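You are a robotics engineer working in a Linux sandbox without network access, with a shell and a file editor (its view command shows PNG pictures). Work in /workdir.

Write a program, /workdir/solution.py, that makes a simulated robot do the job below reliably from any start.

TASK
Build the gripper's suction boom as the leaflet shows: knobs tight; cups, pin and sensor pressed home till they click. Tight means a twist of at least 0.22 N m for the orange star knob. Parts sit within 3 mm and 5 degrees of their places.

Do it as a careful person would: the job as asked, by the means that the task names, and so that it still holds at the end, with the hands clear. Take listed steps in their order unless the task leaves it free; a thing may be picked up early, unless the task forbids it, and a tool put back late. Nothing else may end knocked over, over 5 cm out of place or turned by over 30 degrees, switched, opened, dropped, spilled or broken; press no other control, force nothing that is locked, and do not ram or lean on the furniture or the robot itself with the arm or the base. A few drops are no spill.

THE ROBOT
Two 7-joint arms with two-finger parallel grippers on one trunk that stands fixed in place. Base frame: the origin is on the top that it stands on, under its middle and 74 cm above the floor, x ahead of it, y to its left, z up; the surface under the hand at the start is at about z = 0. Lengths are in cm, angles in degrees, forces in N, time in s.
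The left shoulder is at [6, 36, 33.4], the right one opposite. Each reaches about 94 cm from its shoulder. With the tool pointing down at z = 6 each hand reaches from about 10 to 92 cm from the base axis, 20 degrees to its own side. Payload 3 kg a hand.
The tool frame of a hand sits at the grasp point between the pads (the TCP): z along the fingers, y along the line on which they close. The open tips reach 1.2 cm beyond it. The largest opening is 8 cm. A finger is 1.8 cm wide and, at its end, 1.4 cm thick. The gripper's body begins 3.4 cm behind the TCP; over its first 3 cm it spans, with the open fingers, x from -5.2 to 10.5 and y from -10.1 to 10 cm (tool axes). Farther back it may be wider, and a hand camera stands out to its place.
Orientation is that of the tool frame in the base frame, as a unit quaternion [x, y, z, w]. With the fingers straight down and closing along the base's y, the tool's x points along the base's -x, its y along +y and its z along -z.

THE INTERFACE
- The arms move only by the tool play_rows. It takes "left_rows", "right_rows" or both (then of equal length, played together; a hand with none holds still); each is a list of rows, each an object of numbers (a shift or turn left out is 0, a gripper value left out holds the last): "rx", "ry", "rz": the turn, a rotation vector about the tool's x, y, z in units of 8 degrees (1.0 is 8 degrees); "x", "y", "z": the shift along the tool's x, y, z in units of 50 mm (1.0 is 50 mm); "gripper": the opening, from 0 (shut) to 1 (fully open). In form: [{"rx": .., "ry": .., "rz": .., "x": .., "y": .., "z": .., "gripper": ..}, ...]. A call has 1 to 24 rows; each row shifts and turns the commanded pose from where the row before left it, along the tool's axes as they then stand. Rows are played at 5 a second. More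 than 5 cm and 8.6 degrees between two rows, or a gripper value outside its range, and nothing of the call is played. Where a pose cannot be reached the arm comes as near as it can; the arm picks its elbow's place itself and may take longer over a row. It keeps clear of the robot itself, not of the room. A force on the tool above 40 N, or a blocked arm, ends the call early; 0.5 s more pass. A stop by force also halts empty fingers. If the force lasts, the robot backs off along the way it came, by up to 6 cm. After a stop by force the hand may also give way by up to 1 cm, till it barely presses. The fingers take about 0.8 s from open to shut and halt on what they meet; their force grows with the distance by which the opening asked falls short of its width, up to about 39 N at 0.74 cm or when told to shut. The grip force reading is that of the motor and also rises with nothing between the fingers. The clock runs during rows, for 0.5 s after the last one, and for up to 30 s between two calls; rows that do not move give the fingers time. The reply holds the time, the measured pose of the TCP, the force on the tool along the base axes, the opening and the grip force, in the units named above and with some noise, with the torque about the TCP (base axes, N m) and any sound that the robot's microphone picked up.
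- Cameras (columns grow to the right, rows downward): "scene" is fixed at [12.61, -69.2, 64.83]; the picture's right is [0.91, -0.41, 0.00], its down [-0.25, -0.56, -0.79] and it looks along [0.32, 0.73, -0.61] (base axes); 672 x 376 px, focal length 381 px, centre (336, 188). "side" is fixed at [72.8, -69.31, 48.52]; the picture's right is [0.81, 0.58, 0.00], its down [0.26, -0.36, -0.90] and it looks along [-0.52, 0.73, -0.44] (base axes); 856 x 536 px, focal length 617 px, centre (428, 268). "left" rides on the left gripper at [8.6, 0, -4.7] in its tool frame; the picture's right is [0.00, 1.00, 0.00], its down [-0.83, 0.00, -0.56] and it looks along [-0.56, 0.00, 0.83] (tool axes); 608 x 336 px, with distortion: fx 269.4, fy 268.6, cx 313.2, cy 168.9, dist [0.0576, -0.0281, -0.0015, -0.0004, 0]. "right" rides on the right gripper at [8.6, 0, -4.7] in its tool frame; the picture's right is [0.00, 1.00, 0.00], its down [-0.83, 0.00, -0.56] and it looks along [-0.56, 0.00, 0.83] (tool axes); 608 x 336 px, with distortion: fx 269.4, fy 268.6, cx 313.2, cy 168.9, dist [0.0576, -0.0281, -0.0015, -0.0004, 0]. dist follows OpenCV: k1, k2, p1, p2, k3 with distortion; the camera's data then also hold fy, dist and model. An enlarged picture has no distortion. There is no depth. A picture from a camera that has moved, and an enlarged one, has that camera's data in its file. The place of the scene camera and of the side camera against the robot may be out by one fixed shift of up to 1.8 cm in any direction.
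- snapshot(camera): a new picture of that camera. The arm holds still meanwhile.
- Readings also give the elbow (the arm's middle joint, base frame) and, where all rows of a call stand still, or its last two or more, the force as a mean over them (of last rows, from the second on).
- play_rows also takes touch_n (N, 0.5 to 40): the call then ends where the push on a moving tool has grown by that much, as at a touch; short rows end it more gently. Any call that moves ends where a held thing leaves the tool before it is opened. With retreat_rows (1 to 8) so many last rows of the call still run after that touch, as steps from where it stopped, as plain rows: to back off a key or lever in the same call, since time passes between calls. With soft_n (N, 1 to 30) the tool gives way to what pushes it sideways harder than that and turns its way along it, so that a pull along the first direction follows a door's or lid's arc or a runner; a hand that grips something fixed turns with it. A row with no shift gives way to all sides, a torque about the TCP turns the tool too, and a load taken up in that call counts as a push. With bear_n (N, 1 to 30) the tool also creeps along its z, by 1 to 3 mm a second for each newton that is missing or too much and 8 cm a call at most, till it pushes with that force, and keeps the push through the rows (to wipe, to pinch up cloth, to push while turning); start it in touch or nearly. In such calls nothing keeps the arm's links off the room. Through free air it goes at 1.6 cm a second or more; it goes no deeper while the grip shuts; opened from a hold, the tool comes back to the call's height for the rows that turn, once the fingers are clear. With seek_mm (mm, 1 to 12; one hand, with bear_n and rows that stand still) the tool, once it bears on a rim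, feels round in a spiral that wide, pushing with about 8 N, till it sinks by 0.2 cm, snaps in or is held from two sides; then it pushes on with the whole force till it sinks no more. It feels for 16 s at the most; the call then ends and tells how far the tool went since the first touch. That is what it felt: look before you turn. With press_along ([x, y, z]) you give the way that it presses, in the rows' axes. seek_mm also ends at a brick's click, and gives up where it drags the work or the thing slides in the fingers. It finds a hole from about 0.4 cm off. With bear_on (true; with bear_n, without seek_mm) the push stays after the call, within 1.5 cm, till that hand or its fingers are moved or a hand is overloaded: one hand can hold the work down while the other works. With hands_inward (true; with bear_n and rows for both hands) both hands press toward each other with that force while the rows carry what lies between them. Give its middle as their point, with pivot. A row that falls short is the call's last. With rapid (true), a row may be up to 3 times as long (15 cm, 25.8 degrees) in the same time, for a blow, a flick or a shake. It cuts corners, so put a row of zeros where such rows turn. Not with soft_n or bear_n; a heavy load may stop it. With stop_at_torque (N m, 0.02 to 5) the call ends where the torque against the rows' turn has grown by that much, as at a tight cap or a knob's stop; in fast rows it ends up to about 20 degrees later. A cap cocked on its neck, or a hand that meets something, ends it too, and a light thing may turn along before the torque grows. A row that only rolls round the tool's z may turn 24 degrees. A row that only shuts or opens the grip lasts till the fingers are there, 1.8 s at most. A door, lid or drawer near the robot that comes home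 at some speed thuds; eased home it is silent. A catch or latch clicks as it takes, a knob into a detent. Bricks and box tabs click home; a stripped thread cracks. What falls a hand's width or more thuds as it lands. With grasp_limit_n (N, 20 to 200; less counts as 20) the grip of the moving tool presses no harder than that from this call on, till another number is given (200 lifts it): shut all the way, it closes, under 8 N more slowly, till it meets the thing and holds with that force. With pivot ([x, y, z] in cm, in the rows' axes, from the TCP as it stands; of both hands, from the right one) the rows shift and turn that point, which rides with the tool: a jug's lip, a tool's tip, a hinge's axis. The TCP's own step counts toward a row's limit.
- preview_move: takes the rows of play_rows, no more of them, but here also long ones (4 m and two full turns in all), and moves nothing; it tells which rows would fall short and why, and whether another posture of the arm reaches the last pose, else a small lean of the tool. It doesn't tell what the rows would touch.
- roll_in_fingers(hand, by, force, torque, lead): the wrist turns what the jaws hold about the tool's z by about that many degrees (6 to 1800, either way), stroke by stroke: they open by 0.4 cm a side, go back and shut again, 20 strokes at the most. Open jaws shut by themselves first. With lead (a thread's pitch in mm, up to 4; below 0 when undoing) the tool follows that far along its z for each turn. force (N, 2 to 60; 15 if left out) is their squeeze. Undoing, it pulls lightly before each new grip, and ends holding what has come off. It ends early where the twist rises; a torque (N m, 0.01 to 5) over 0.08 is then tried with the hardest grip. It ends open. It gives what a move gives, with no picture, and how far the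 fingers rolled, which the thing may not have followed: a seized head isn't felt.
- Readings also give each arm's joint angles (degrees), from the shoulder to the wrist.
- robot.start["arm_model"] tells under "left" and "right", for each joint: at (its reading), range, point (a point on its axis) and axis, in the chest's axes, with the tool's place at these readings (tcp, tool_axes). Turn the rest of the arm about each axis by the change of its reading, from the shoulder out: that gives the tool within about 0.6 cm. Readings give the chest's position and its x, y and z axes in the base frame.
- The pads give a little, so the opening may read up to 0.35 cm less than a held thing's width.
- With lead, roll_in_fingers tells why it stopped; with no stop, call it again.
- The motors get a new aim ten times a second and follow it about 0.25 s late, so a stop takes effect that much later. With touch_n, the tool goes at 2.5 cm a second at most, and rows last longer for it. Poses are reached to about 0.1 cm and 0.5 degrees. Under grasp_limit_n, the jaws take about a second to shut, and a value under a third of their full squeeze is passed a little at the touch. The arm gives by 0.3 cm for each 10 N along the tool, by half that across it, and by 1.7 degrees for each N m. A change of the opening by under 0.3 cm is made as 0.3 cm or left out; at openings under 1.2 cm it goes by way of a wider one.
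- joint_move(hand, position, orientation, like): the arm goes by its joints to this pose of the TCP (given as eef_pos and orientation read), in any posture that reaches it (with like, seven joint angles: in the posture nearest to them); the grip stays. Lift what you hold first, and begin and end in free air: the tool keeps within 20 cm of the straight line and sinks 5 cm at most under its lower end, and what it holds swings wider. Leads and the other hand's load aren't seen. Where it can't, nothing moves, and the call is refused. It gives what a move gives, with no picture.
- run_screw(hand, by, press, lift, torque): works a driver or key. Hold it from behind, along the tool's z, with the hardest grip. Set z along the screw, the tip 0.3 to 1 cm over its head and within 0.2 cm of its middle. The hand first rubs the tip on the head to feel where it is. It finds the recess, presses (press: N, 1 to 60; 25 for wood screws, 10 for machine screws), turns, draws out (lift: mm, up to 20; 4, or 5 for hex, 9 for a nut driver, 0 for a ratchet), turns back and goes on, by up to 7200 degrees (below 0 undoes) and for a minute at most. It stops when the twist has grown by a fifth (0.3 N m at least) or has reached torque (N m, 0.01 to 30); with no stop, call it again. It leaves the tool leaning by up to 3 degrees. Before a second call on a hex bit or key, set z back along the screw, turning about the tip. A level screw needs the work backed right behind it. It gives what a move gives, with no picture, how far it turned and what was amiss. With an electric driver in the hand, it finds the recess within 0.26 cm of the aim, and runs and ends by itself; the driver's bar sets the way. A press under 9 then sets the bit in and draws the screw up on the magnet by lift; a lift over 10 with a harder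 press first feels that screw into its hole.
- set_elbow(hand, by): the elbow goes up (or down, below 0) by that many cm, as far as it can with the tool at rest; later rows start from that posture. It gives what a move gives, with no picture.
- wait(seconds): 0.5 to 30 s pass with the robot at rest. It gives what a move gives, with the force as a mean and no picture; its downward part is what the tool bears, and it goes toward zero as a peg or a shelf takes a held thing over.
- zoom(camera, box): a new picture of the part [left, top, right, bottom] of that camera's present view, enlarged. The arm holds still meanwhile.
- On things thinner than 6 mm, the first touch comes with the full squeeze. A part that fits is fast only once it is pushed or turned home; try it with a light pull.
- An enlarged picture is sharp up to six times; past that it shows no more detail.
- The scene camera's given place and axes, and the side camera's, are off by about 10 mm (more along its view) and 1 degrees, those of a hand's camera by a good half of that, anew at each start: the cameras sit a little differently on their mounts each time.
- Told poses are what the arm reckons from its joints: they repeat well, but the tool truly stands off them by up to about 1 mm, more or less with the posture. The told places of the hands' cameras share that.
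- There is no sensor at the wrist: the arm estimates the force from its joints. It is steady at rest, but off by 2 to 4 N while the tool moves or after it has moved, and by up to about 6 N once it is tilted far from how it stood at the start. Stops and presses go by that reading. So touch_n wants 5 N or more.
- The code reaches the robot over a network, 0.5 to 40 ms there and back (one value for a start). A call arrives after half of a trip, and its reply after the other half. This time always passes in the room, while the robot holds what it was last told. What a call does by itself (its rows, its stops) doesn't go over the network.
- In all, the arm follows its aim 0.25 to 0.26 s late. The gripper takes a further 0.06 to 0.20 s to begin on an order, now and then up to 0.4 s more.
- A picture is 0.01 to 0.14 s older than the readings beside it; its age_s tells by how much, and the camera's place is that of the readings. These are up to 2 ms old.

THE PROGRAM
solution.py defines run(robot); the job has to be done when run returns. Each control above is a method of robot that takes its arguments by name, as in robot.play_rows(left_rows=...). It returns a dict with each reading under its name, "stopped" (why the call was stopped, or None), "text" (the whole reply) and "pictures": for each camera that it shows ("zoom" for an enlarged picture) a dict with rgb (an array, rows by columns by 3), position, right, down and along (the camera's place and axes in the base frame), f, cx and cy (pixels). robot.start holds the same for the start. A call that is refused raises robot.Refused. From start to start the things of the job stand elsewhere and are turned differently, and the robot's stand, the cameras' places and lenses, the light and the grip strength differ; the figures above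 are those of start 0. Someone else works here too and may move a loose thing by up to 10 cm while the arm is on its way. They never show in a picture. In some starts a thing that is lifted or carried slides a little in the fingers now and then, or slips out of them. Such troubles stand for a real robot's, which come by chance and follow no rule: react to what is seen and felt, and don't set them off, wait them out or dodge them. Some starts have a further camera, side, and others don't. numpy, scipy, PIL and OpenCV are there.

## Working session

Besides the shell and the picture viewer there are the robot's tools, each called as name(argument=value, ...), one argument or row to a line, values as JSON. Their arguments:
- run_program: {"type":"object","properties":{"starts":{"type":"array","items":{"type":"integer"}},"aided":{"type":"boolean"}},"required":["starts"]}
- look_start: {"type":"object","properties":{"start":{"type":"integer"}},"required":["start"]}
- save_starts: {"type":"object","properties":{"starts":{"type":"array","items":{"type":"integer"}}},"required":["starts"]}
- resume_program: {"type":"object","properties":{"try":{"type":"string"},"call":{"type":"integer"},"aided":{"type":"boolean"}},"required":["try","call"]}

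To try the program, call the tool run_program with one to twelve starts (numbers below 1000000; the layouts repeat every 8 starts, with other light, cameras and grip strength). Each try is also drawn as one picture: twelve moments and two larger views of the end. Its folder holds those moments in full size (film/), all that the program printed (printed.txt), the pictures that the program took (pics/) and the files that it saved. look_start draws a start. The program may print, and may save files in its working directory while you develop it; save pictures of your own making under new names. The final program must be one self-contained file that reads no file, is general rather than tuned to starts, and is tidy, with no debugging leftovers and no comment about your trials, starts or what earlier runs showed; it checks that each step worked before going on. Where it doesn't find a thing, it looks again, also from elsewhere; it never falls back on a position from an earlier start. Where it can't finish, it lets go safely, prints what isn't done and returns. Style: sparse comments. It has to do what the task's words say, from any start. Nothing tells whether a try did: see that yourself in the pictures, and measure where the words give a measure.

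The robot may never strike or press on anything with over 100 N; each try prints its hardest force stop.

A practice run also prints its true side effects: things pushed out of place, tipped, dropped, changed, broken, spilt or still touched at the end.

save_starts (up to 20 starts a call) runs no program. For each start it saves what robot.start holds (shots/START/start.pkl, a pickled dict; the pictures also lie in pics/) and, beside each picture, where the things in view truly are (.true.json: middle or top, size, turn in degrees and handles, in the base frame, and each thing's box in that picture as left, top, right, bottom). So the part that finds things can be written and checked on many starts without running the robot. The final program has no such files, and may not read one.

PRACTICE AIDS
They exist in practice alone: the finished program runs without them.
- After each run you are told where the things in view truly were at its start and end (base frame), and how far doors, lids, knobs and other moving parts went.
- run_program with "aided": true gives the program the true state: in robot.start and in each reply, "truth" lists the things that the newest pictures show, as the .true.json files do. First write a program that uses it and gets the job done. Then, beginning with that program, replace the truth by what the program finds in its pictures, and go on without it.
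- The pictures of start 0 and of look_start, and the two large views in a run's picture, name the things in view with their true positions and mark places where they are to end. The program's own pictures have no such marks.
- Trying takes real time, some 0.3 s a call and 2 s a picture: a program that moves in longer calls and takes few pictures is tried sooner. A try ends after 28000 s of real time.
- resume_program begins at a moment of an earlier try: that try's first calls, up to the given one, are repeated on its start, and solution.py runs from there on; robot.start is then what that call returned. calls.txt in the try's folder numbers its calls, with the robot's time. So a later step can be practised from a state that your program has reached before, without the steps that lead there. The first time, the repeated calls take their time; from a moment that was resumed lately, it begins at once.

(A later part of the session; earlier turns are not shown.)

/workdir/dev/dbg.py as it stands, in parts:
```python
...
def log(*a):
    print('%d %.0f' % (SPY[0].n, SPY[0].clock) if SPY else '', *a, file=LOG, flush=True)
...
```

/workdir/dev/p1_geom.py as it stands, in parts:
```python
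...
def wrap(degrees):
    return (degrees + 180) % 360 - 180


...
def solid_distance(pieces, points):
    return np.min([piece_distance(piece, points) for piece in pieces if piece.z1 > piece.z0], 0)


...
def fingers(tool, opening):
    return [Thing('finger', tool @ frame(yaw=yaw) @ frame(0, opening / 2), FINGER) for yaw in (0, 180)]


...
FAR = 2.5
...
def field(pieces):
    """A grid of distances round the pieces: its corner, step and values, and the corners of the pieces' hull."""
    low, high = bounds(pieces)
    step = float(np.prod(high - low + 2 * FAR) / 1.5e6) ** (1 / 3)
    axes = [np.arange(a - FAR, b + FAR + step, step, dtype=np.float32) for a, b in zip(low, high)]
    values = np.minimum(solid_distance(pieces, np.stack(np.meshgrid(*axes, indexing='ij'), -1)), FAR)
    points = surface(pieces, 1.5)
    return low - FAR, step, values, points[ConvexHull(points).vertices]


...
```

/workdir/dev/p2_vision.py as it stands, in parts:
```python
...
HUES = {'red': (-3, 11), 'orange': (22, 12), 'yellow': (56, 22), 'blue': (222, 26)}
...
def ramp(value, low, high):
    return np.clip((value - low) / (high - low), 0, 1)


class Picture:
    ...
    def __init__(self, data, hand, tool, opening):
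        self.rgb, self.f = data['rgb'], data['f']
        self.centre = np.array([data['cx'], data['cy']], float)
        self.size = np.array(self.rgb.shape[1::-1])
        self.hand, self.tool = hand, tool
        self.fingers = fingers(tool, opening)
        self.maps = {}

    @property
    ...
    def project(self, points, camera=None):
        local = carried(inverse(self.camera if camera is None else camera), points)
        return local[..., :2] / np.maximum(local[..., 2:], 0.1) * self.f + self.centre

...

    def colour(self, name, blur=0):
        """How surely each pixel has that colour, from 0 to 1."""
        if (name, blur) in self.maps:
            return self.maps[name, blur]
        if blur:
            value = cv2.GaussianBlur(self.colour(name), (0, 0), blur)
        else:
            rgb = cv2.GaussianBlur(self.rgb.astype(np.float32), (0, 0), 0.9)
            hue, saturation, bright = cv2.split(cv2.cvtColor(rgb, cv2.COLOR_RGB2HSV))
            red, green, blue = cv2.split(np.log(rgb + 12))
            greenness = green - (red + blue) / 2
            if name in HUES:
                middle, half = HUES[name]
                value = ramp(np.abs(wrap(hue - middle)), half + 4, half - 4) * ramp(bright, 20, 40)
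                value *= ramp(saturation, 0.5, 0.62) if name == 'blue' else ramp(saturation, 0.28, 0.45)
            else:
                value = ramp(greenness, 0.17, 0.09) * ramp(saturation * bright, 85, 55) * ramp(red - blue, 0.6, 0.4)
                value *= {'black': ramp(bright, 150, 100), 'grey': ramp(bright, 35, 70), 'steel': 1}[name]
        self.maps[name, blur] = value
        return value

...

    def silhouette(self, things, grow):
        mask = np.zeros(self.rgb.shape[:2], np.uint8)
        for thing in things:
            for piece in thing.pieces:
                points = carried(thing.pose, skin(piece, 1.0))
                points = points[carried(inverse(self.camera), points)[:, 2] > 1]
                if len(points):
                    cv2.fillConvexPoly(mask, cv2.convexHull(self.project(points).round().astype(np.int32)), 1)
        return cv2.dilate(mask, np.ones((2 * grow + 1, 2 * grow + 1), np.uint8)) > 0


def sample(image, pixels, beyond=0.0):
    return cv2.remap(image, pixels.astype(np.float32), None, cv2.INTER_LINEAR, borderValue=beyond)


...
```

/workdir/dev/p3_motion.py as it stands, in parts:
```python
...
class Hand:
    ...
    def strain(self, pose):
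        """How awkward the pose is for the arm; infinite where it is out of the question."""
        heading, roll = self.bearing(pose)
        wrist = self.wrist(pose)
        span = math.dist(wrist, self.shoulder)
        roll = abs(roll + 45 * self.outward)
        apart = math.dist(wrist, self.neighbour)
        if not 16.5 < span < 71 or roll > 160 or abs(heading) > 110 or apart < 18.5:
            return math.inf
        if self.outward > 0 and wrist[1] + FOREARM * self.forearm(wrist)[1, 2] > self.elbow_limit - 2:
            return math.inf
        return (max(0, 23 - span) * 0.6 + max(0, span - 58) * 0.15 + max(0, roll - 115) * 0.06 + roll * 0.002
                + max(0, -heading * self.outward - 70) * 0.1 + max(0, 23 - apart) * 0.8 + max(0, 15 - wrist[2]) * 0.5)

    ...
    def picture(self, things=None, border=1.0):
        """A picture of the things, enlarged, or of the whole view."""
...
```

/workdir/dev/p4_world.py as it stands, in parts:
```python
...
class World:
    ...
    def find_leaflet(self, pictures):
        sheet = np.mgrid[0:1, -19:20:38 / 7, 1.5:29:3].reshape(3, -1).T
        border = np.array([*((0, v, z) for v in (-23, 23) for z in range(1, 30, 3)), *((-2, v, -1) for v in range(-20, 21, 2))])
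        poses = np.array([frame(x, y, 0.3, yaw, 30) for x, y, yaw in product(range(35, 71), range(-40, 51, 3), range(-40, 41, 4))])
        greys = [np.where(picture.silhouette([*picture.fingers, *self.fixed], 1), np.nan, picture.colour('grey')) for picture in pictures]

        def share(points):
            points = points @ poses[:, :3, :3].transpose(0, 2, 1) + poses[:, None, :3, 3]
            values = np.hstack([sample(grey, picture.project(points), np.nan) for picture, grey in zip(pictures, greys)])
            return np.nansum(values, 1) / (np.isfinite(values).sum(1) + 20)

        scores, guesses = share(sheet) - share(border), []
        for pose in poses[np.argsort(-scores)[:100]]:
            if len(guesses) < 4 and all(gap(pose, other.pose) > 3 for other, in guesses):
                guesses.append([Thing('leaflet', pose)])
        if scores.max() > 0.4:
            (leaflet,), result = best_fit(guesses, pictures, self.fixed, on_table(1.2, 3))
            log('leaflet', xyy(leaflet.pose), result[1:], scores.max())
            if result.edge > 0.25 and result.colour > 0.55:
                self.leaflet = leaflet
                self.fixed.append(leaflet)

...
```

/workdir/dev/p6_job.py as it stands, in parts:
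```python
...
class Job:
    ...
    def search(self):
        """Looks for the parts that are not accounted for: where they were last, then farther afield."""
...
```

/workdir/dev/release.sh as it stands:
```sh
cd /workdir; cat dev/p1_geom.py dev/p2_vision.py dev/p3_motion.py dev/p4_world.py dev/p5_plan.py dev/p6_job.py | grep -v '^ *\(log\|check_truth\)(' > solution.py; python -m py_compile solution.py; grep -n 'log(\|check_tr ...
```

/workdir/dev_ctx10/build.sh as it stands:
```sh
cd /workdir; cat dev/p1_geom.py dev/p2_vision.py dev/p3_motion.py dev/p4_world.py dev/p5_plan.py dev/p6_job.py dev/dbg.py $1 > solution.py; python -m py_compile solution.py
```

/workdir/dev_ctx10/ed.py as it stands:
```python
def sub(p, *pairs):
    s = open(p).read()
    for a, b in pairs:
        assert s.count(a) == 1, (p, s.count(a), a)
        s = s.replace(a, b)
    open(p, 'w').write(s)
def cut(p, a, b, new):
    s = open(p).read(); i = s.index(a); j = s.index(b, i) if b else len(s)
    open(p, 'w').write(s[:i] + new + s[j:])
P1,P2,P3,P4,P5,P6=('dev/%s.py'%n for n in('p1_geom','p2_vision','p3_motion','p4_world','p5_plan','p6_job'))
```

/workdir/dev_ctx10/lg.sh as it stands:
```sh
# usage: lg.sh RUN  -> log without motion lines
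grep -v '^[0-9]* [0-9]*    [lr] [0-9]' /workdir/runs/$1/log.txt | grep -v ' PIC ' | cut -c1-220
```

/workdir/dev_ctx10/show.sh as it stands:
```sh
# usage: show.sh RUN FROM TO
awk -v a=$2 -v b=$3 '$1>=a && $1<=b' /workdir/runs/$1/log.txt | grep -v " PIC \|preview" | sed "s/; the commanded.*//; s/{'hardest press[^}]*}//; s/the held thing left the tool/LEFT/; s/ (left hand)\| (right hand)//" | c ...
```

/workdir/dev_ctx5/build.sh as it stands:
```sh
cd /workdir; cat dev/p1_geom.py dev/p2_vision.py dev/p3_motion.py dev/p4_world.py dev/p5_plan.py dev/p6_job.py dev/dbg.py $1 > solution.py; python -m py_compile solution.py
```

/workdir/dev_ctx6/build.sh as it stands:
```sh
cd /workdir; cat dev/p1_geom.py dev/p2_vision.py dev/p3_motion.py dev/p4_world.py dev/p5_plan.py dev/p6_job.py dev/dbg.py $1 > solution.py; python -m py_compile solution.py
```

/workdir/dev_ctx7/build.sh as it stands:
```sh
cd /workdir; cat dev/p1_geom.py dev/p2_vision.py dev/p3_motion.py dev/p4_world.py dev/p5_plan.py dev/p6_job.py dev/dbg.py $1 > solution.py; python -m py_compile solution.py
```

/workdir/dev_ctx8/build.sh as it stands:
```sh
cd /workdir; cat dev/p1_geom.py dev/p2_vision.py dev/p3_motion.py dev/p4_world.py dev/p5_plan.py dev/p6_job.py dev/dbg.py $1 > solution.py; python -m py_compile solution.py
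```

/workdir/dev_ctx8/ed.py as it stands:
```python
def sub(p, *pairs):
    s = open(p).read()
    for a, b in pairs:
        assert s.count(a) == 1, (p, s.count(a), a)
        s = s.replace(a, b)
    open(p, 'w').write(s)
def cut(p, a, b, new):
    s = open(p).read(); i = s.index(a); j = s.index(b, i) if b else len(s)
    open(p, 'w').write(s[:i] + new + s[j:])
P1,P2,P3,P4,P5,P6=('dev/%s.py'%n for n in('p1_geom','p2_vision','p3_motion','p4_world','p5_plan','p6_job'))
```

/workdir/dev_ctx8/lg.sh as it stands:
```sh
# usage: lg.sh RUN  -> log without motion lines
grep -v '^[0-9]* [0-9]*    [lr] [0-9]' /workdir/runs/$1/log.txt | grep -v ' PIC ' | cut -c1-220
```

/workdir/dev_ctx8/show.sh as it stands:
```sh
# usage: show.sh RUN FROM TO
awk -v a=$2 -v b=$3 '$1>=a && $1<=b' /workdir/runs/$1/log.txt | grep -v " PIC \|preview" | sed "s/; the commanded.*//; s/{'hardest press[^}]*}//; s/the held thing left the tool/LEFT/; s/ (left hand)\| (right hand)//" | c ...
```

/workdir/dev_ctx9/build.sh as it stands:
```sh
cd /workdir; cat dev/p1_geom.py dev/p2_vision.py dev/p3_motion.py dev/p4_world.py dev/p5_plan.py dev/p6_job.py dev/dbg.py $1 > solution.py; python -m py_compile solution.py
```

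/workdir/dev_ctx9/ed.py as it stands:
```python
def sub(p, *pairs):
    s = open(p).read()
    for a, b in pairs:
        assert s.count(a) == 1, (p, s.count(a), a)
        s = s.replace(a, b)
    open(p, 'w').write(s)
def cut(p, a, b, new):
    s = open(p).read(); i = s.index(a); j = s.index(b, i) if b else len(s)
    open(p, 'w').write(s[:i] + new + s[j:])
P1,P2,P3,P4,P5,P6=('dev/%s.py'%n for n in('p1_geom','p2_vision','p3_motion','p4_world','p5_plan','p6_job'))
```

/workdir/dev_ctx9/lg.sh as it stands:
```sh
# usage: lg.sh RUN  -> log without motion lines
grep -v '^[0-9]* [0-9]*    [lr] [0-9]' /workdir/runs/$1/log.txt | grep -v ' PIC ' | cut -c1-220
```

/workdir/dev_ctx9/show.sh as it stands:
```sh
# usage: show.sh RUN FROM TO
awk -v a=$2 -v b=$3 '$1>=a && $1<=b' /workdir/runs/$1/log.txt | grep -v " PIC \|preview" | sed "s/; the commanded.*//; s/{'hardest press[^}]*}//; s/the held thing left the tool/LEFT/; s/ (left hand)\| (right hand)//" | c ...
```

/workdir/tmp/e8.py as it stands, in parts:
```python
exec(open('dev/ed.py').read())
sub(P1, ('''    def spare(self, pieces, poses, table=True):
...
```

```bash
cd /workdir; cat dev/t23.py | head -70; python - <<'EOF'
import re,glob,numpy as np,collections
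c=collections.Counter()
for f in glob.glob('/workdir/runs/03[0-5]_start*/log.txt')+glob.glob('/workdir/runs/02[5-9]_start*/log.txt'):
    for l in open(f):
        m=re.search(r'^\d+ \d+    ([lr]) .* sw (-?\d+)',l)
        if m: c[m[1],min(abs(int(m[2]))//15*15,60)]+=1
print(sorted(c.items()))
EOF
```

```text
# offline: planning for fallen parts
import sys; args=sys.argv[1:]; sys.argv=sys.argv[:1]; __name__='x'
exec(open('dev/sim.py').read())
def setup(n, phase):
    j=Sim(R(0)); j.v=0; j.parts,j.leaf=truth(n),json.load(open('tmp/leaf.json'))[n]; j.survey(); W=j.world
    for st in STEPS[:phase]:
        t=[t for t in W.loose if t.kind==st.kind][0]; W.loose.remove(t); t.pose=j.seat(st); W.fitted.append(t); j.mounted[st]=t
    return j
PH={'arm':1,'block':3,'knob':5,'spring':9,'cup':12,'sensor':14,'pin':15}
def place(j,kind,k,u,v,yaw):
    W=j.world; W.loose.remove([t for t in W.loose if t.kind==kind][0])
    t=rests(kind)[k].moved(W.boom.pose@frame(u,v,0,yaw))
    if distance(W.things(),t.points(0.4)).min()<0.02: return None
    W.loose.append(t); return t
def desc(p): return '%s %s c%.1f w%.1f lean %.0f->%.0f way%s'%(p.hand.side[0],'M' if p.final else p.grasp.use,p.cost,p.grasp.width,lean(pick_pose(p.part.pose,p.grasp)),lean(p.seat@held_at(p.grasp)),p.way)+('' if p.final or p.grasp.use=='drag' else ' off %.0f turns %d'%nearest_rest(p.part.at(p.seat))[:2])
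if args[0]=='free':
  for kind in args[1:] or PH:
    for k in range(len(RESTS[kind])):
        if RESTS[kind][k][2]==0: continue
        for u,v,yaw in((-12,-12,30),(12,-12,200),(8,30,100)):
            j=setup(0,PH[kind]); t=place(j,kind,k,u,v,yaw)
            if not t: continue
            t0=time.time(); p=next(j.offers([t],j.seat(STEPS[PH[kind]]),0),None)
            print(kind,k,(u,v,yaw),desc(p) if p else None,'%.0fs'%(time.time()-t0),flush=True)
if args[0]=='map':
    kind,k=args[1],int(args[2]); j=setup(int(args[3]),PH[kind]); W=j.world; W.loose.remove([t for t in W.loose if t.kind==kind][0])
    rest=rests(kind)[k]; now=nearest_rest(rest)[1]; around=W.around()
    G=[g for g in fallen_grasps(rest) if (g.use=='mount' if kind in RODS else g.use=='carry' and any(c<15*now for c,_ in islice(turnings(rest,g),1)))]
    print(len(G),'grasps',sorted({(round(lean(pick_pose(rest.pose,g))),round(g.width,1)) for g in G}))
    print('    ',' '.join('%4d'%u for u in range(-24,33,4)))
    for v in range(52,-56,-8):
        row=[]
        for u in range(-24,33,4):
            c=[]
            for yaw in range(0,360,45):
                t=rest.moved(W.boom.pose@frame(u,v,0,yaw))
                if distance(W.things(),t.middle())<2: c.append(math.inf); continue
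                c.append(next(plans(j.hands,t,around,lambda h,g:(0,frame()),G),NO_PLAN).cost)
            n=sum(x<math.inf for x in c); row.append('%d/%-2.0f'%(n,min(c)) if n else '   .')
        print('%4d'%v,' '.join(row),flush=True)
def chain(j,t,st):
    out=[]
    for n in range(5):
        p=next(j.offers([t],j.seat(st),n),None)
        if not p: return out+['NONE']
        out.append(desc(p).split(' way')[0])
        if p.final: return out
        j.world.loose.remove(t)
        if p.grasp.use=='drag' or not p.grasp.hold: t=t.at(p.seat)
        else: t=nearest_rest(t.at(p.seat))[2]
        out[-1]+=' @%s'%carried(inverse(j.world.boom.pose),t.middle())[:2].round().astype(int)
        j.world.loose.append(t)
    return out+['LOOP']
if args[0]=='rand':
  for seed in range(int(args[1]),int(args[2])):
    rng=np.random.default_rng(seed); kind=list(PH)[seed%7]; t=None
    while not t:
        L=int(rng.integers(8)); j=setup(L,PH[kind]); k=int(rng.integers(len(RESTS[kind]))); u,v,yaw=rng.normal(2,9),rng.uniform(-32,32),rng.uniform(0,360)
        t=place(j,kind,k,u,v,yaw)
    t0=time.time(); print(seed,'L%d'%L,kind,k,'(%.0f %.0f %.0f)'%(u,v,yaw),' | '.join(chain(j,t,STEPS[PH[kind]])),'%.0fs'%(time.time()-t0),flush=True)
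if args[0]=='rodmount':
  for kind in RODS:
    G=final_grasps(kind)
    print(kind,[(round(lean(held_at(g))),round(held_at(g)[2,3],1),int(np.sign(held_at(g)[2,0]))) for g in G])
    for L in (0,1,3,5):
        j=setup(L,PH[kind]); t=[t for t in j.world.loose if t.kind==kind][0]; A=j.world.around(t)
        for h in j.hands:
            print(' L',L,h.side[0],' '.join('%4.1f'%place_cost(h,kind,g,j.seat(STEPS[PH[kind]]),A)[0] for g in G))
[(('l', 0), 11768), (('l', 15), 3121), (('l', 30), 571), (('l', 45), 76), (('l', 60), 23), (('r', 0), 8617), (('r', 15), 2172), (('r', 30), 405), (('r', 45), 7), (('r', 60), 17)]
```

```bash
cd /workdir; cat dev/sim.py; export OMP_NUM_THREADS=1 OPENBLAS_NUM_THREADS=1; cp dev/p3_motion.py /tmp/p3_old.py; (timeout 500 python dev/t23.py rand 0 40 > tmp/rand_old.txt 2>&1 &) ; sleep 8; sed -i 's/if not 16.5 < span < 71/if not 21.5 < span < 71/; s/max(0, 23 - span) \* 0.6/max(0, 24 - span) * 0.5/' dev/p3_motion.py; timeout 500 python dev/t23.py rand 0 40 > tmp/rand_new.txt 2>&1; sleep 10; grep -c "NONE\|LOOP" tmp/rand_*.txt; wc -l tmp/rand_*.txt; diff <(sed 's/ [0-9]*s$//; s/ c[0-9.]* w[^|@]*//g; s/@[^|]*//g' tmp/rand_old.txt) <(sed 's/ [0-9]*s$//; s/ c[0-9.]* w[^|@]*//g; s/@[^|]*//g' tmp/rand_new.txt)
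```

```text
import sys,pickle,json,time
for f in ('p1_geom','p2_vision','p3_motion','p4_world','p5_plan','p6_job'): exec(open(f'dev/{f}.py').read())
np.set_printoptions(precision=1,suppress=True,linewidth=170)
def log(*a):
    if a[0] in ('NO ROUTE','TROUBLE'): print('  ',*a)
def dump(x): return ''
def xyy(T): return np.r_[T[:2,3],np.degrees(np.arctan2(T[1,0],T[0,0]))]
KN={'black cup arm':'arm','yellow stem spring':'spring','red locator block':'block','blue bellows cup':'cup','tall locating pin':'pin','orange-tipped sensor':'sensor','orange star knob':'knob'}
LEAF={0:(53.7,-1,0.3),1:(45.6,21,3),7:(55,14.6,-2.5)}
class R:
    class Refused(Exception): pass
    def __init__(s,n): s.start=pickle.load(open(f'shots/{n}/start.pkl','rb'))
def truth(n):
    T={}
    import glob
    for m in (n,n+8):
        for f in glob.glob(f'shots/{m}/pics/*.true.json'):
            d=json.load(open(f)); d=d['things'] if isinstance(d,dict) else d
            for t in d:
                k=KN.get(t['name']); x,y,_=t['centre']
                if k and all(q!=k or abs(a-x)+abs(b-y)>1 for q,a,b in T): T[k,x,y]=Thing(k,frame(x,y,t['foot_top_z'][0],t['yaw']+90+30*(k=='knob'))@frame(-2.3*(k=='arm')))
    return list(T.values())
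Hand.reaches=lambda s,p:max(map(s.strain,p))<math.inf
def teleport(s,poses,opening=None,**k):
    s.aim=poses[-1]; s.op=s.op if opening is None else opening
    if s.load: TOPS.append(round(max(p[2,3] for p in poses)))
TOPS=[]; Hand.op=8; Hand.opening=property(lambda s:s.op)
Hand.go=teleport; Hand.raise_elbow=lambda s:None
class Sim(Job):
    def survey(s):
        W=s.world; W.loose=s.parts; pin=[t for t in W.loose if t.kind=='pin'][0].pose[:2,3]
        W.boom=Thing('boom',frame(pin[0]+4,pin[1]+40)); W.rack=Thing('rack',frame(pin[0]+3,pin[1])); x,y,a=s.leaf
        W.fence.pose=frame(30,pin[1]+104); W.fixed+=[W.boom,W.rack,Thing('leaflet',frame(x,y,.3,a,30))]+[Thing('strip', shifted(c.pose, z=-0.8)) for c in W.loose if c.kind == 'cup']
    def search(s): pass
    def measure(s,*a): pass
    def approach(s,plan,replan):
        mounting=plan.seat[2,3]>1
        g=plan.grasp; t=time.process_time()
        print('  %s %s %s c%.1f u%g sp%d ti%d sk%d st%d ro%d w%g'%(plan.part.kind,plan.hand.side[0],'M' if mounting else 'STAGE' if g.use!='drag' else 'DRAG',plan.cost,g.u,g.spin,g.tilt,g.skew,g.stroke,g.roll,g.width),xyy(plan.part.pose),'' if mounting else xyy(plan.seat),'%.0fs'%(t-s.t)) if (plan.cost>3.5 or plan.part.kind=='block' or not mounting or s.v) else 0; s.t=t
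        s.look_down(plan.hand,plan.part.pose[:3,3]); h=plan.hand; s.travel(h,shifted(pick_pose(plan.part.pose,g),*plan.way*APPROACH),wide(plan.part.kind,g,True))
        if g.use!='drag':
            s.world.loose.remove(plan.part); h.load=plan.part.at(shifted(swung(plan.part.pose,g),*plan.way*APPROACH))
            try: s.travel(h,s.tool_for(h,plan.seat,HOVER[plan.part.kind] if mounting else 3))
            finally: h.load=None; s.world.loose.append(plan.part)
            h.aim=shifted(plan.seat@held_at(g),z=5)
        return plan
    def mount(s,plan): s.world.loose.remove(plan.part); plan.part.pose=plan.seat; s.world.fitted.append(plan.part)
    def relocate(s,plan): plan.part.pose=plan.seat
def random_layout(n):
    rng=np.random.default_rng(n); U=rng.uniform
    dx,dy=rng.choice([0,0,0,-5,5]),rng.choice([-10,-5,0,0,5,10,15]); O=frame(dx,dy)
    P=[Thing('pin',O@frame(26,-37,.5)),Thing('sensor',O@frame(32,-37,.5))]+[Thing('cup',O@frame(43,y,.8)) for y in(-19,-27,-35)]
    leaf=(U(50.5,55.5)+dx,U(-5,15)+dy,U(-4,12))
    F=[Thing('boom',O@frame(30,3)),Thing('rack',O@frame(29,-37)),Thing('leaflet',frame(*leaf[:2],.3,leaf[2],30)),Thing('base',frame(6,36)),Thing('base',frame(6,-36))]
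    for k,c,xs,ys,a in(('block',1,(16,33),(-29,-23),25),('arm',3,(14,39),(28,50),35),('spring',3,(34,51),(24,46),0),('knob',4,(33.5,47),(-8,24),30)):
        while sum(t.kind==k for t in P)<c:
            t=Thing(k,O@frame(U(*xs),U(*ys),0,U(-a,a))); q=t.points(); 
            if min(distance(P+F,q*(1,1,0)+(0,0,z)).min() for z in (0.3,2,4))>(0.1 if k=='block' else .4) and distance(P[5:],q,9.).min()>1.8: P.append(t)
    return P,leaf
def blockonly(j):
    j.survey(); W=j.world; b=W.boom
    for t,v,y in zip([t for t in W.loose if t.kind=='arm' and j.v==-1],(STUDS[0],*STUDS[2:]),(0,180,0)): W.loose.remove(t); t.pose=b.pose@frame(0,v,5.2,y); W.fitted.append(t)
    for k in range(5):
        if j.work_on(STEPS[3],k): break
if __name__=='__main__':
  for n in map(int,sys.argv[2:]):
    j=Sim(R(0)); j.v=int(sys.argv[1]); j.parts,j.leaf=(truth(n),json.load(open('tmp/leaf.json'))[n]) if n<8 else random_layout(n); j.t=t0=time.process_time(); print('L',n,[xyy(t.pose)[:2]-(26,-37) for t in j.parts if t.kind=='pin'][0],[xyy(t.pose) for t in j.parts if t.kind=='block'][0])
    try: j.build() if j.v>=0 else blockonly(j)
    except Trouble as e: print('  FAILED',e)
    print('  total %.0fs'%(time.process_time()-t0),TOPS); TOPS.clear()
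tmp/rand_new.txt:10
tmp/rand_old.txt:10
  40 tmp/rand_new.txt
  40 tmp/rand_old.txt
  80 total
29,30c29,30
< 28 L5 arm 2 (-8 30 124) l carry| l carry| l M
< 29 L6 block 3 (-18 8 67) l carry| l carry| l M
---
> 28 L5 arm 2 (-8 30 124) r scoop| l carry| l M
> 29 L6 block 3 (-18 8 67) l carry| l carry| l carry| l M
```

```bash
cd /workdir; sed -i 's/W.fence.pose=frame(30,pin\[1\]+104)/W.set_fence(pin[1]+104)/; s/Hand.go=teleport; Hand.raise_elbow=lambda s:None/Hand.go=teleport; Hand.journey=teleport; Hand.swing_elbow=lambda s,p:None/' dev/sim.py; grep "NONE\|LOOP" tmp/rand_new.txt | cut -c1-150; sh dev/release.sh; wc solution.py
```

```text
2 L4 knob 1 (-3 4 54) NONE 1s
9 L3 knob 3 (4 7 280) NONE 1s
10 L6 spring 1 (3 12 303) NONE 0s
16 L4 knob 2 (8 -26 125) NONE 1s
17 L5 spring 1 (5 4 133) NONE 0s
20 L2 pin 0 (6 -27 36) NONE 0s
21 L4 arm 2 (-12 23 252) NONE 1s
30 L0 knob 0 (9 -26 213) NONE 1s
31 L4 spring 1 (4 11 170) NONE 0s
39 L5 cup 2 (6 17 237) NONE 2s
  2370  14117 119474 solution.py
```

run_program(
  starts=[41],
)

```text
start 41: the program ran to its end; ended at 2842 s after 1933 calls; force stops 0; side effects: none; picture: runs/038_start41/film.png
truly, at the start (base frame, cm): black cup arm middle [26.8, 48.5, 3.7], turned -79.0 degrees; yellow stem spring middle [35.2, 40.4, 1.7], turned -66.0 degrees; black cup arm middle [12.0, 51.4, 3.7], turned -98.0 degrees; yellow stem spring middle [35.3, 46.1, 1.7], turned -71.0 degrees; black cup arm middle [20.0, 60.2, 3.7], turned -61.0 degrees; yellow stem spring middle [35.6, 60.6, 1.7], turned -94.0 degrees; red locator block middle [24.0, -10.5, 1.5], turned -114.0 degrees; blue bellows cup middle [38.0, -4.0, 2.9], turned -90.0 degrees; blue bellows cup middle [38.0, -12.0, 2.9], turned -90.0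 degrees; blue bellows cup middle [38.0, -20.0, 2.9], turned -90.0 degrees; tall locating pin middle [21.0, -22.0, 5.6], turned -90.0 degrees; orange-tipped sensor middle [27.0, -22.0, 4.6], turned -90.0 degrees; orange star knob middle [39.1, 33.3, 1.2], turned -100.0 degrees; orange star knob middle [29.1, 15.1, 1.2], turned -127.0 degrees; orange star knob middle [32.4, 31.9, 1.2], turned -70.0 degrees; orange star knob middle [32.4, 5.7, 1.2], turned -121.0 degrees
truly, at the end (base frame, cm): black cup arm middle [22.7, 12.5, 8.9], turned 90.0 degrees; yellow stem spring middle [30.0, 1.5, 9.9], turned 160.0 degrees; black cup arm middle [27.3, 1.5, 8.9], turned -90.0 degrees; yellow stem spring middle [20.0, 12.5, 9.9], turned -115.0 degrees; black cup arm middle [27.4, 34.5, 8.9], turned -90.0 degrees; yellow stem spring middle [30.1, 34.5, 9.9], turned -124.0 degrees; red locator block middle [25.1, 23.5, 6.7], turned -90.0 degrees; blue bellows cup middle [30.0, 1.5, 13.7], turned -120.0 degrees; blue bellows cup middle [20.0, 12.5, 13.7], turned -60.0 degrees; blue bellows cup middle [30.1, 34.5, 13.7], turned -44.0 degrees; tall locating pin middle [20.1, 23.5, 12.2], turned -134.0 degrees; orange-tipped sensor middle [30.1, 23.5, 11.2], turned 75.0 degrees; orange star knob middle [25.0, 1.5, 9.4], turned 31.0 degrees; orange star knob middle [25.0, 34.5, 9.4], turned 176.0 degrees; orange star knob middle [25.0, 12.5, 9.4], turned -37.0 degrees; orange star knob middle [25.0, 23.5, 9.4], turned 100.0 degrees
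The boom is built.
```

```bash
cd /workdir; cp solution.py dev/release_ctx11.py; sh dev/build.sh
```

```text
(no output)
```

run_program(
  starts=[42,43,44,45,46,47,48,49,50,51,52,53],
  aided=true,
)

```text
start 42: the simulator could not run this start; take another

start 43: the program ran to its end; ended at 2442 s after 1430 calls; force stops 0; side effects: none; picture: runs/039_start43/film.png
truly, at the start (base frame, cm): black cup arm middle [30.3, 40.5, 3.7], turned -93.0 degrees; yellow stem spring middle [46.1, 37.7, 1.7], turned -50.0 degrees; black cup arm middle [25.5, 50.2, 3.7], turned -94.0 degrees; yellow stem spring middle [34.1, 46.9, 1.7], turned -63.0 degrees; black cup arm middle [31.4, 58.1, 3.7], turned -64.0 degrees; yellow stem spring middle [40.6, 54.6, 1.7], turned -107.0 degrees; red locator block middle [15.3, -15.1, 1.5], turned -105.0 degrees; blue bellows cup middle [43.0, -9.0, 2.9], turned -90.0 degrees; blue bellows cup middle [43.0, -17.0, 2.9], turned -90.0 degrees; blue bellows cup middle [43.0, -25.0, 2.9], turned -90.0 degrees; tall locating pin middle [26.0, -27.0, 5.6], turned -90.0 degrees; orange-tipped sensor middle [32.0, -27.0, 4.6], turned -90.0 degrees; orange star knob middle [35.3, 24.3, 1.2], turned -90.0 degrees; orange star knob middle [42.4, 26.4, 1.2], turned -52.0 degrees; orange star knob middle [45.8, 20.2, 1.2], turned -69.0 degrees; orange star knob middle [46.4, 10.3, 1.2], turned -108.0 degrees
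truly, at the end (base frame, cm): black cup arm middle [32.3, -3.5, 8.9], turned -90.0 degrees; yellow stem spring middle [25.1, 7.5, 9.9], turned -155.0 degrees; black cup arm middle [27.7, 7.5, 8.9], turned 90.0 degrees; yellow stem spring middle [35.0, -3.5, 9.9], turned 146.0 degrees; black cup arm middle [32.3, 29.5, 8.9], turned -90.0 degrees; yellow stem spring middle [35.0, 29.4, 9.9], turned -138.0 degrees; red locator block middle [30.0, 18.6, 6.7], turned -90.0 degrees; blue bellows cup middle [35.0, -3.5, 13.7], turned -135.0 degrees; blue bellows cup middle [25.0, 7.5, 13.7], turned -108.0 degrees; blue bellows cup middle [35.0, 29.5, 13.7], turned -73.0 degrees; tall locating pin middle [25.0, 18.6, 12.2], turned -101.0 degrees; orange-tipped sensor middle [35.0, 18.6, 11.2], turned -15.0 degrees; orange star knob middle [30.0, 7.5, 9.4], turned 85.0 degrees; orange star knob middle [30.0, -3.5, 9.4], turned -97.0 degrees; orange star knob middle [30.0, 29.5, 9.4], turned 33.0 degrees; orange star knob middle [30.0, 18.5, 9.4], turned -20.0 degrees
The boom is built.

start 44: the simulator could not run this start; take another

start 45: the simulator could not run this start; take another

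start 46: the simulator could not run this start; take another

start 47: the simulator could not run this start; take another

start 48: the simulator could not run this start; take another

start 49: the program ran to its end; ended at 2281 s after 1361 calls; force stops 0; side effects: none; picture: runs/039_start49/film.png
truly, at the start (base frame, cm): black cup arm middle [26.8, 48.5, 3.7], turned -79.0 degrees; yellow stem spring middle [35.2, 40.4, 1.7], turned -66.0 degrees; black cup arm middle [12.0, 51.4, 3.7], turned -98.0 degrees; yellow stem spring middle [35.3, 46.1, 1.7], turned -71.0 degrees; black cup arm middle [20.0, 60.2, 3.7], turned -61.0 degrees; yellow stem spring middle [35.6, 60.6, 1.7], turned -94.0 degrees; red locator block middle [24.0, -10.5, 1.5], turned -114.0 degrees; blue bellows cup middle [38.0, -4.0, 2.9], turned -90.0 degrees; blue bellows cup middle [38.0, -12.0, 2.9], turned -90.0 degrees; blue bellows cup middle [38.0, -20.0, 2.9], turned -90.0 degrees; tall locating pin middle [21.0, -22.0, 5.6], turned -90.0 degrees; orange-tipped sensor middle [27.0, -22.0, 4.6], turned -90.0 degrees; orange star knob middle [39.1, 33.3, 1.2], turned -100.0 degrees; orange star knob middle [29.1, 15.1, 1.2], turned -127.0 degrees; orange star knob middle [32.4, 31.9, 1.2], turned -70.0 degrees; orange star knob middle [32.4, 5.7, 1.2], turned -121.0 degrees
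truly, at the end (base frame, cm): black cup arm middle [22.7, 12.5, 8.9], turned 90.0 degrees; yellow stem spring middle [30.0, 1.4, 9.9], turned 162.0 degrees; black cup arm middle [27.3, 1.5, 8.9], turned -90.0 degrees; yellow stem spring middle [19.9, 12.4, 9.9], turned -115.0 degrees; black cup arm middle [27.3, 34.6, 8.9], turned -90.0 degrees; yellow stem spring middle [30.0, 34.5, 9.9], turned -125.0 degrees; red locator block middle [25.0, 23.5, 6.7], turned -90.0 degrees; blue bellows cup middle [30.0, 1.5, 13.7], turned -120.0 degrees; blue bellows cup middle [20.0, 12.5, 13.7], turned -60.0 degrees; blue bellows cup middle [30.0, 34.6, 13.7], turned -45.0 degrees; tall locating pin middle [20.0, 23.4, 12.2], turned -134.0 degrees; orange-tipped sensor middle [30.0, 23.5, 11.2], turned 76.0 degrees; orange star knob middle [25.0, 1.5, 9.4], turned 34.0 degrees; orange star knob middle [25.0, 12.5, 9.4], turned 88.0 degrees; orange star knob middle [25.0, 34.5, 9.4], turned -136.0 degrees; orange star knob middle [25.0, 23.5, 9.4], turned 103.0 degrees
The boom is built.

start 50: the simulator could not run this start; take another

start 51: the program ran to its end; ended at 2165 s after 1184 calls; force stops 1, the hardest at 40 N; side effects: none; picture: runs/039_start51/film.png
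truly, at the start (base frame, cm): black cup arm middle [30.3, 40.5, 3.7], turned -93.0 degrees; yellow stem spring middle [46.1, 37.7, 1.7], turned -50.0 degrees; black cup arm middle [25.5, 50.2, 3.7], turned -94.0 degrees; yellow stem spring middle [34.1, 46.9, 1.7], turned -63.0 degrees; black cup arm middle [31.4, 58.1, 3.7], turned -64.0 degrees; yellow stem spring middle [40.6, 54.6, 1.7], turned -107.0 degrees; red locator block middle [15.3, -15.1, 1.5], turned -105.0 degrees; blue bellows cup middle [43.0, -9.0, 2.9], turned -90.0 degrees; blue bellows cup middle [43.0, -17.0, 2.9], turned -90.0 degrees; blue bellows cup middle [43.0, -25.0, 2.9], turned -90.0 degrees; tall locating pin middle [26.0, -27.0, 5.6], turned -90.0 degrees; orange-tipped sensor middle [32.0, -27.0, 4.6], turned -90.0 degrees; orange star knob middle [35.3, 24.3, 1.2], turned -90.0 degrees; orange star knob middle [42.4, 26.4, 1.2], turned -52.0 degrees; orange star knob middle [45.8, 20.2, 1.2], turned -69.0 degrees; orange star knob middle [46.4, 10.3, 1.2], turned -108.0 degrees
truly, at the end (base frame, cm): black cup arm middle [32.3, -3.4, 8.9], turned -90.0 degrees; yellow stem spring middle [25.1, 7.5, 9.9], turned -155.0 degrees; black cup arm middle [27.7, 7.5, 8.9], turned 90.0 degrees; yellow stem spring middle [35.1, -3.4, 9.9], turned 147.0 degrees; black cup arm middle [32.3, 29.5, 8.9], turned -90.0 degrees; yellow stem spring middle [35.0, 29.5, 9.9], turned -138.0 degrees; red locator block middle [30.0, 18.5, 6.7], turned -90.0 degrees; blue bellows cup middle [35.0, -3.4, 13.7], turned -135.0 degrees; blue bellows cup middle [25.0, 7.5, 13.7], turned -105.0 degrees; blue bellows cup middle [35.0, 29.5, 13.7], turned -74.0 degrees; tall locating pin middle [25.0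, 18.6, 12.2], turned -121.0 degrees; orange-tipped sensor middle [35.0, 18.4, 11.2], turned -16.0 degrees; orange star knob middle [30.0, 18.5, 9.4], turned -142.0 degrees; orange star knob middle [30.0, -3.5, 9.4], turned -98.0 degrees; orange star knob middle [30.0, 7.5, 9.4], turned 93.0 degrees; orange star knob middle [30.0, 29.5, 9.4], turned 24.0 degrees
The boom is built.

start 52: the simulator could not run this start; take another

start 53: the simulator could not run this start; take another
```

```bash
cd /workdir; ls -d runs/039*; for d in runs/039_start*; do echo "$d: $(ls $d | wc -l) files; $(tail -1 $d/log.txt 2>/dev/null | cut -c1-200)"; done; df -h /workdir /tmp | cat; du -sh runs; free -m; cmp solution.py <(cat dev/p[1-6]*.py dev/dbg.py) && echo same
```

```text
runs/039_start42
runs/039_start43
runs/039_start44
runs/039_start45
runs/039_start46
runs/039_start47
runs/039_start48
runs/039_start49
runs/039_start50
runs/039_start51
runs/039_start52
runs/039_start53
runs/039_start42: 26 files; 79 102 arm [26.91 33.32  0.   -6.01  0.  ] 0.79 [  0.32   0.84 242.32] True
runs/039_start43: 192 files; 1430 2442 END 219.208755878
runs/039_start44: 26 files; 75 98 arm [16.99 50.14  0.   -6.21  0.  ] 0.51 [  0.33   0.62 212.68] True
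runs/039_start45: 26 files; 75 100 arm [28.35 22.45  0.    0.66  0.  ] 0.87 [  0.32   0.82 232.7 ] True
runs/039_start46: 26 files; 75 99 arm [29.59 33.91 -0.   10.47  0.  ] 0.89 [  0.33   0.86 246.74] True
runs/039_start47: 26 files; 123 98 arm [19.43 29.98  0.   -0.23  0.  ] 0.76 [  0.35   0.77 255.58] True
runs/039_start48: 26 files; 127 103 spring [41.31 29.72  0.    0.    0.  ] 0.85 [ 0.39  0.99 66.45] True
runs/039_start49: 171 files; 1361 2281 END 181.32002147400001
runs/039_start50: 26 files; 127 104 spring [50.07 24.13  0.    0.    0.  ] 0.78 [ 0.39  0.96 66.45] True
runs/039_start51: 157 files; 1184 2165 END 141.605141161
runs/039_start52: 26 files; 75 100 arm [26.92 44.    0.   -0.32  0.  ] 0.88 [  0.4    0.88 230.1 ] True
runs/039_start53: 26 files; 79 101 arm [33.46 40.5  -0.   -6.19  0.  ] 0.88 [  0.42   0.85 233.48] True
Filesystem      Size  Used Avail Use% Mounted on
/dev/vda        252G  6.9G   75G   9% /
/dev/vda        252G  6.9G   75G   9% /
5.4G	runs
               total        used        free      shared  buff/cache   available
Mem:            3984         293        3769          13          92        3691
Swap:              0           0           0
same
```

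```bash
cd /workdir; export OMP_NUM_THREADS=1 OPENBLAS_NUM_THREADS=1; cat > /tmp/e5.py <<'EOF'
exec(open('dev/ed.py').read())
sub(P2,("""        self.fingers = fingers(tool, opening)
        self.maps = {}
""","""        self.fingers = fingers(tool, opening)
"""))
cut(P2,"    def colour(self, name","    def silhouette(",'''    @lru_cache(24)
    def colour(self, name, blur=0):
        """How surely each pixel has that colour, from 0 to 1."""
        if blur:
            return cv2.GaussianBlur(self.colour(name), (0, 0), blur)
        rgb = cv2.GaussianBlur(self.rgb.astype(np.float32), (0, 0), 0.9)
        hue, saturation, bright = cv2.split(cv2.cvtColor(rgb, cv2.COLOR_RGB2HSV))
        if name in HUES:
            middle, half = HUES[name]
            vivid = ramp(saturation, 0.5, 0.62) if name == 'blue' else ramp(saturation, 0.28, 0.45)
            return ramp(np.abs(wrap(hue - middle)), half + 4, half - 4) * ramp(bright, 20, 40) * vivid
        red, green, blue = cv2.split(np.log(rgb + 12))
        dull = ramp(green - (red + blue) / 2, 0.17, 0.09) * ramp(saturation * bright, 85, 55) * ramp(red - blue, 0.6, 0.4)
        return dull * {'black': ramp(bright, 150, 100), 'grey': ramp(bright, 35, 70), 'steel': 1}[name]

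    @lru_cache(9)
    def slopes(self, blur):
        """Colour gradients, scaled so that every clear edge peaks at about 1."""
        smooth = cv2.GaussianBlur(np.sqrt(self.rgb.astype(np.float32) + 4), (0, 0), blur)
        gx, gy = (cv2.Sobel(smooth, -1, k, 1 - k, scale=(blur + 0.6) / 8) for k in (1, 0))
        peak = cv2.dilate(np.sqrt((gx ** 2 + gy ** 2).sum(2)), np.ones((2 * blur + 7, 2 * blur + 7)))
        gain = 1 / np.sqrt(cv2.blur(peak, (3, 3)) ** 2 + 0.5 ** 2)[..., None]
        return gx * gain, gy * gain

''')
cut(P4,"        def share(points):","        for pose in poses[np.argsort(-scores)",'''        def share(points, poses):
            points = points @ poses[:, :3, :3].transpose(0, 2, 1) + poses[:, None, :3, 3]
            values = np.hstack([sample(grey, picture.project(points), np.nan) for picture, grey in zip(pictures, greys)])
            return np.nansum(values, 1) / (np.isfinite(values).sum(1) + 20)

        scores, guesses = np.hstack([share(sheet, some) - share(border, some) for some in np.array_split(poses, 30)]), []
''')
sub(P1,("""    values = np.minimum(solid_distance(pieces, np.stack(np.meshgrid(*axes, indexing='ij'), -1)), FAR)
""","""    slabs = (np.stack(np.meshgrid(x, *axes[1:], indexing='ij'), -1)[0] for x in axes[0])
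    values = np.array([np.minimum(solid_distance(pieces, slab), FAR).astype(np.float16) for slab in slabs])
"""))
EOF
python /tmp/e5.py; python dev/t28.py
for s in 43 49 51; do echo == $s; sh dev/lg.sh 039_start$s | grep "TROUBLE\|REFUSED\|GUARD\|NO ROUTE\|SLID\|ENTER\|GONE\|SWEEP" | cut -c1-170; grep -c SWING runs/039_start$s/log.txt; grep -o '^[0-9]* [0-9]*    l .* E \[[^]]*\]' runs/039_start$s/log.txt | sed 's/.*E \[ *//; s/\]//' | awk '{if($2>m)m=$2}END{print "max elbow y",m}'; done; grep "40 N\|above" runs/039_start51/log.txt | cut -c1-260
```

```text
start      peak 98 MB, now 98 MB, cpu 0.3
boom       peak 215 MB, now 215 MB, cpu 4.1
leaflet    peak 230 MB, now 230 MB, cpu 6.3
cal        peak 232 MB, now 232 MB, cpu 8.7
rack       peak 232 MB, now 232 MB, cpu 13.2
standing   peak 232 MB, now 232 MB, cpu 24.0
16
plan       peak 232 MB, now 233 MB, cpu 25.5
== 43
130 174 SLID
284 431 TROUBLE the left hand was stopped: stopped in row 4 (left hand): the held thing left the tool; the commanded pose is now the measured one
335 468 ENTER block [ 15.79 -15.72   2.13] None False
395 598 TROUBLE the right hand was stopped: stopped in row 1 (right hand): the held thing left the tool; the commanded pose is now the measured one
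408 617 ENTER knob [44.92 30.14  1.53] None False
444 689 ENTER knob [56.09 59.1   1.53] None False
474 750 ENTER knob [56.88 59.01  1.25] None False
1222 2178 SLID
1378 2367 TROUBLE the right hand was stopped: stopped in row 4 (right hand): the held thing left the tool; the commanded pose is now the measured one
1390 2377 ENTER pin [ 26.03 -26.94   4.98] None False
20
max elbow y 54
== 49
117 52 NO ROUTE 26 d0117.pkl
224 208 SLID
23
max elbow y 51
== 51
15
max elbow y 44
736 1370    l 15 {'touch_n': 6.0} [30.08, -3.48, 11.55] yaw -120 lean 1 F [0.7, 0.7, -2.0] Tz 0.13 op 2.97 30.7 E [15 26 63] sw 5 q3 24 stopped in row 6 (left hand): the force on the tool passed its limit at 40 N (the readings are from after the stop) 
```

```bash
cd /workdir; sh dev/show.sh 039_start51 728 748 210; rm -rf runs/00* runs/01* runs/039_start{42,44,45,46,47,48,50,52,53}/pics 2>/dev/null; ls runs | head -3; sh dev/build.sh
```

```text
728 1355 HOLD knob [ 0.59  0.98 60.  ] [-0.01  0.01  0.01] [-0.03 -0.67  0.  ] [ 0.59  0.98 59.85]
728 1355     truth err [0.08 0.02 0.05] yaw 0.3 tilt 0 vs 0.1
729 1358    l 4 {'touch_n': 10} [30.16, -3.4, 11.86] yaw -120 lean 0 F [-0.6, 0.6, 0.3] Tz 0.24 op 3.13 31.5 E [15 26 63] sw 4 q3 24  
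730 1360    l 15 {'touch_n': 6.0} [30.16, -3.41, 11.37] yaw -120 lean 0 F [-0.9, 0.7, 1.2] Tz 0.07 op 2.99 30.8 E [15 26 63] sw 5 q3 23 stopped in row 9: TOUCH 
730 1360 HEIGHT knob 0 0.85
731 1362    l 5  [30.14, -3.39, 11.37] yaw -144 lean 0 F [0.7, -0.6, -0.6] Tz 0.15 op 2.99 31.4 E [16 26 63] sw 6 q3 27  
732 1364    l 6  [30.15, -3.42, 11.85] yaw -144 lean 0 F [0.0, -0.6, -1.5] Tz 0.09 op 2.99 31.2 E [15 26 63] sw 5 q3 27  
732 1364 PULL 0.48
733 1365    l 3  [30.1, -3.46, 11.31] yaw -144 lean 0 F [-1.0, -3.2, -1.5] Tz 0.13 op 2.97 30.3 E [16 26 63] sw 6 q3 27  
734 1366    l 2  [30.2, -3.38, 11.95] yaw -144 lean 0 F [-0.2, -1.2, -1.2] Tz 0.01 op 2.97 30.8 E [15 26 63] sw 5 q3 27  
735 1368    l 4 {'touch_n': 10} [30.04, -3.33, 11.86] yaw -120 lean 0 F [-1.1, -0.3, 0.5] Tz 0.09 op 2.97 30.7 E [15 26 63] sw 5 q3 24  
736 1370    l 15 {'touch_n': 6.0} [30.08, -3.48, 11.55] yaw -120 lean 1 F [0.7, 0.7, -2.0] Tz 0.13 op 2.97 30.7 E [15 26 63] sw 5 q3 24 stopped in row 6: the force on the tool passed its limit at 40 N (the read
736 1370 HEIGHT knob 1 1.03
737 1371    l 5  [30.07, -3.46, 11.54] yaw -144 lean 1 F [-2.3, -1.1, 1.1] Tz 0.29 op 2.97 30.6 E [15 26 63] sw 6 q3 28  
738 1373    l 6  [30.07, -3.46, 11.55] yaw -144 lean 1 F [1.1, -6.1, -13.0] Tz 0.28 op 2.97 30.6 E [15 26 63] sw 6 q3 28  
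738 1373 PULL 0.01
739 1374    l 3  [30.07, -3.46, 11.55] yaw -144 lean 1 F [-1.6, -2.2, -1.9] Tz 0.28 op 2.97 31.0 E [15 26 63] sw 6 q3 28  
740 1376    l 3  [30.17, -3.41, 11.56] yaw -144 lean 1 F [0.9, -0.3, 0.2] Tz 0.2 op 4.37 0.1 E [15 26 63] sw 6 q3 28  
741 1377    l 3  [30.16, -3.45, 11.2] yaw -154 lean 0 F [-0.1, 1.1, 0.6] Tz 0.14 op 4.37 0.1 E [16 26 63] sw 6 q3 29  
742 1380    l 3 {'grasp_limit_n': 24} [30.15, -3.42, 11.19] yaw -154 lean 0 F [0.0, 1.1, 0.9] Tz 0.15 op 3.11 20.2 E [16 26 63] sw 6 q3 29  
742 1380 ASKANCE 3.11 27.8888888888889
743 1381    l 3  [30.15, -3.42, 11.18] yaw -153 lean 0 F [0.1, 0.8, 0.9] Tz 0.15 op 4.43 0.0 E [16 26 63] sw 6 q3 29  
744 1382    l 2  [30.1, -3.44, 11.16] yaw -147 lean 0 F [1.0, -1.2, -0.5] Tz 0.09 op 4.43 0.0 E [16 26 63] sw 6 q3 28  
745 1384    l 3 {'grasp_limit_n': 24} [30.12, -3.45, 11.16] yaw -147 lean 0 F [1.0, -0.7, 1.0] Tz 0.11 op 3.01 20.7 E [16 26 63] sw 6 q3 28  
746 1386    l 5  [30.12, -3.45, 11.14] yaw -180 lean 0 F [0.2, 1.1, 1.7] Tz 0.16 op 3.01 20.5 E [17 26 63] sw 8 q3 33  
746 1386 STROKE 32.1111111111111 3.01 3.01
747 1387    l 3  [30.12, -3.44, 11.14] yaw -180 lean 0 F [-0.4, 0.8, 1.8] Tz 0.15 op 4.41 0.1 E [16 27 63] sw 8 q3 33  
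748 1390    l 9  [30.18, -3.41, 11.17] yaw -119 lean 0 F [0.6, 0.0, 0.2] Tz 0.06 op 4.41 0.0 E [16 26 63] sw 5 q3 25  
020_start0
020_start3
021_start0
```

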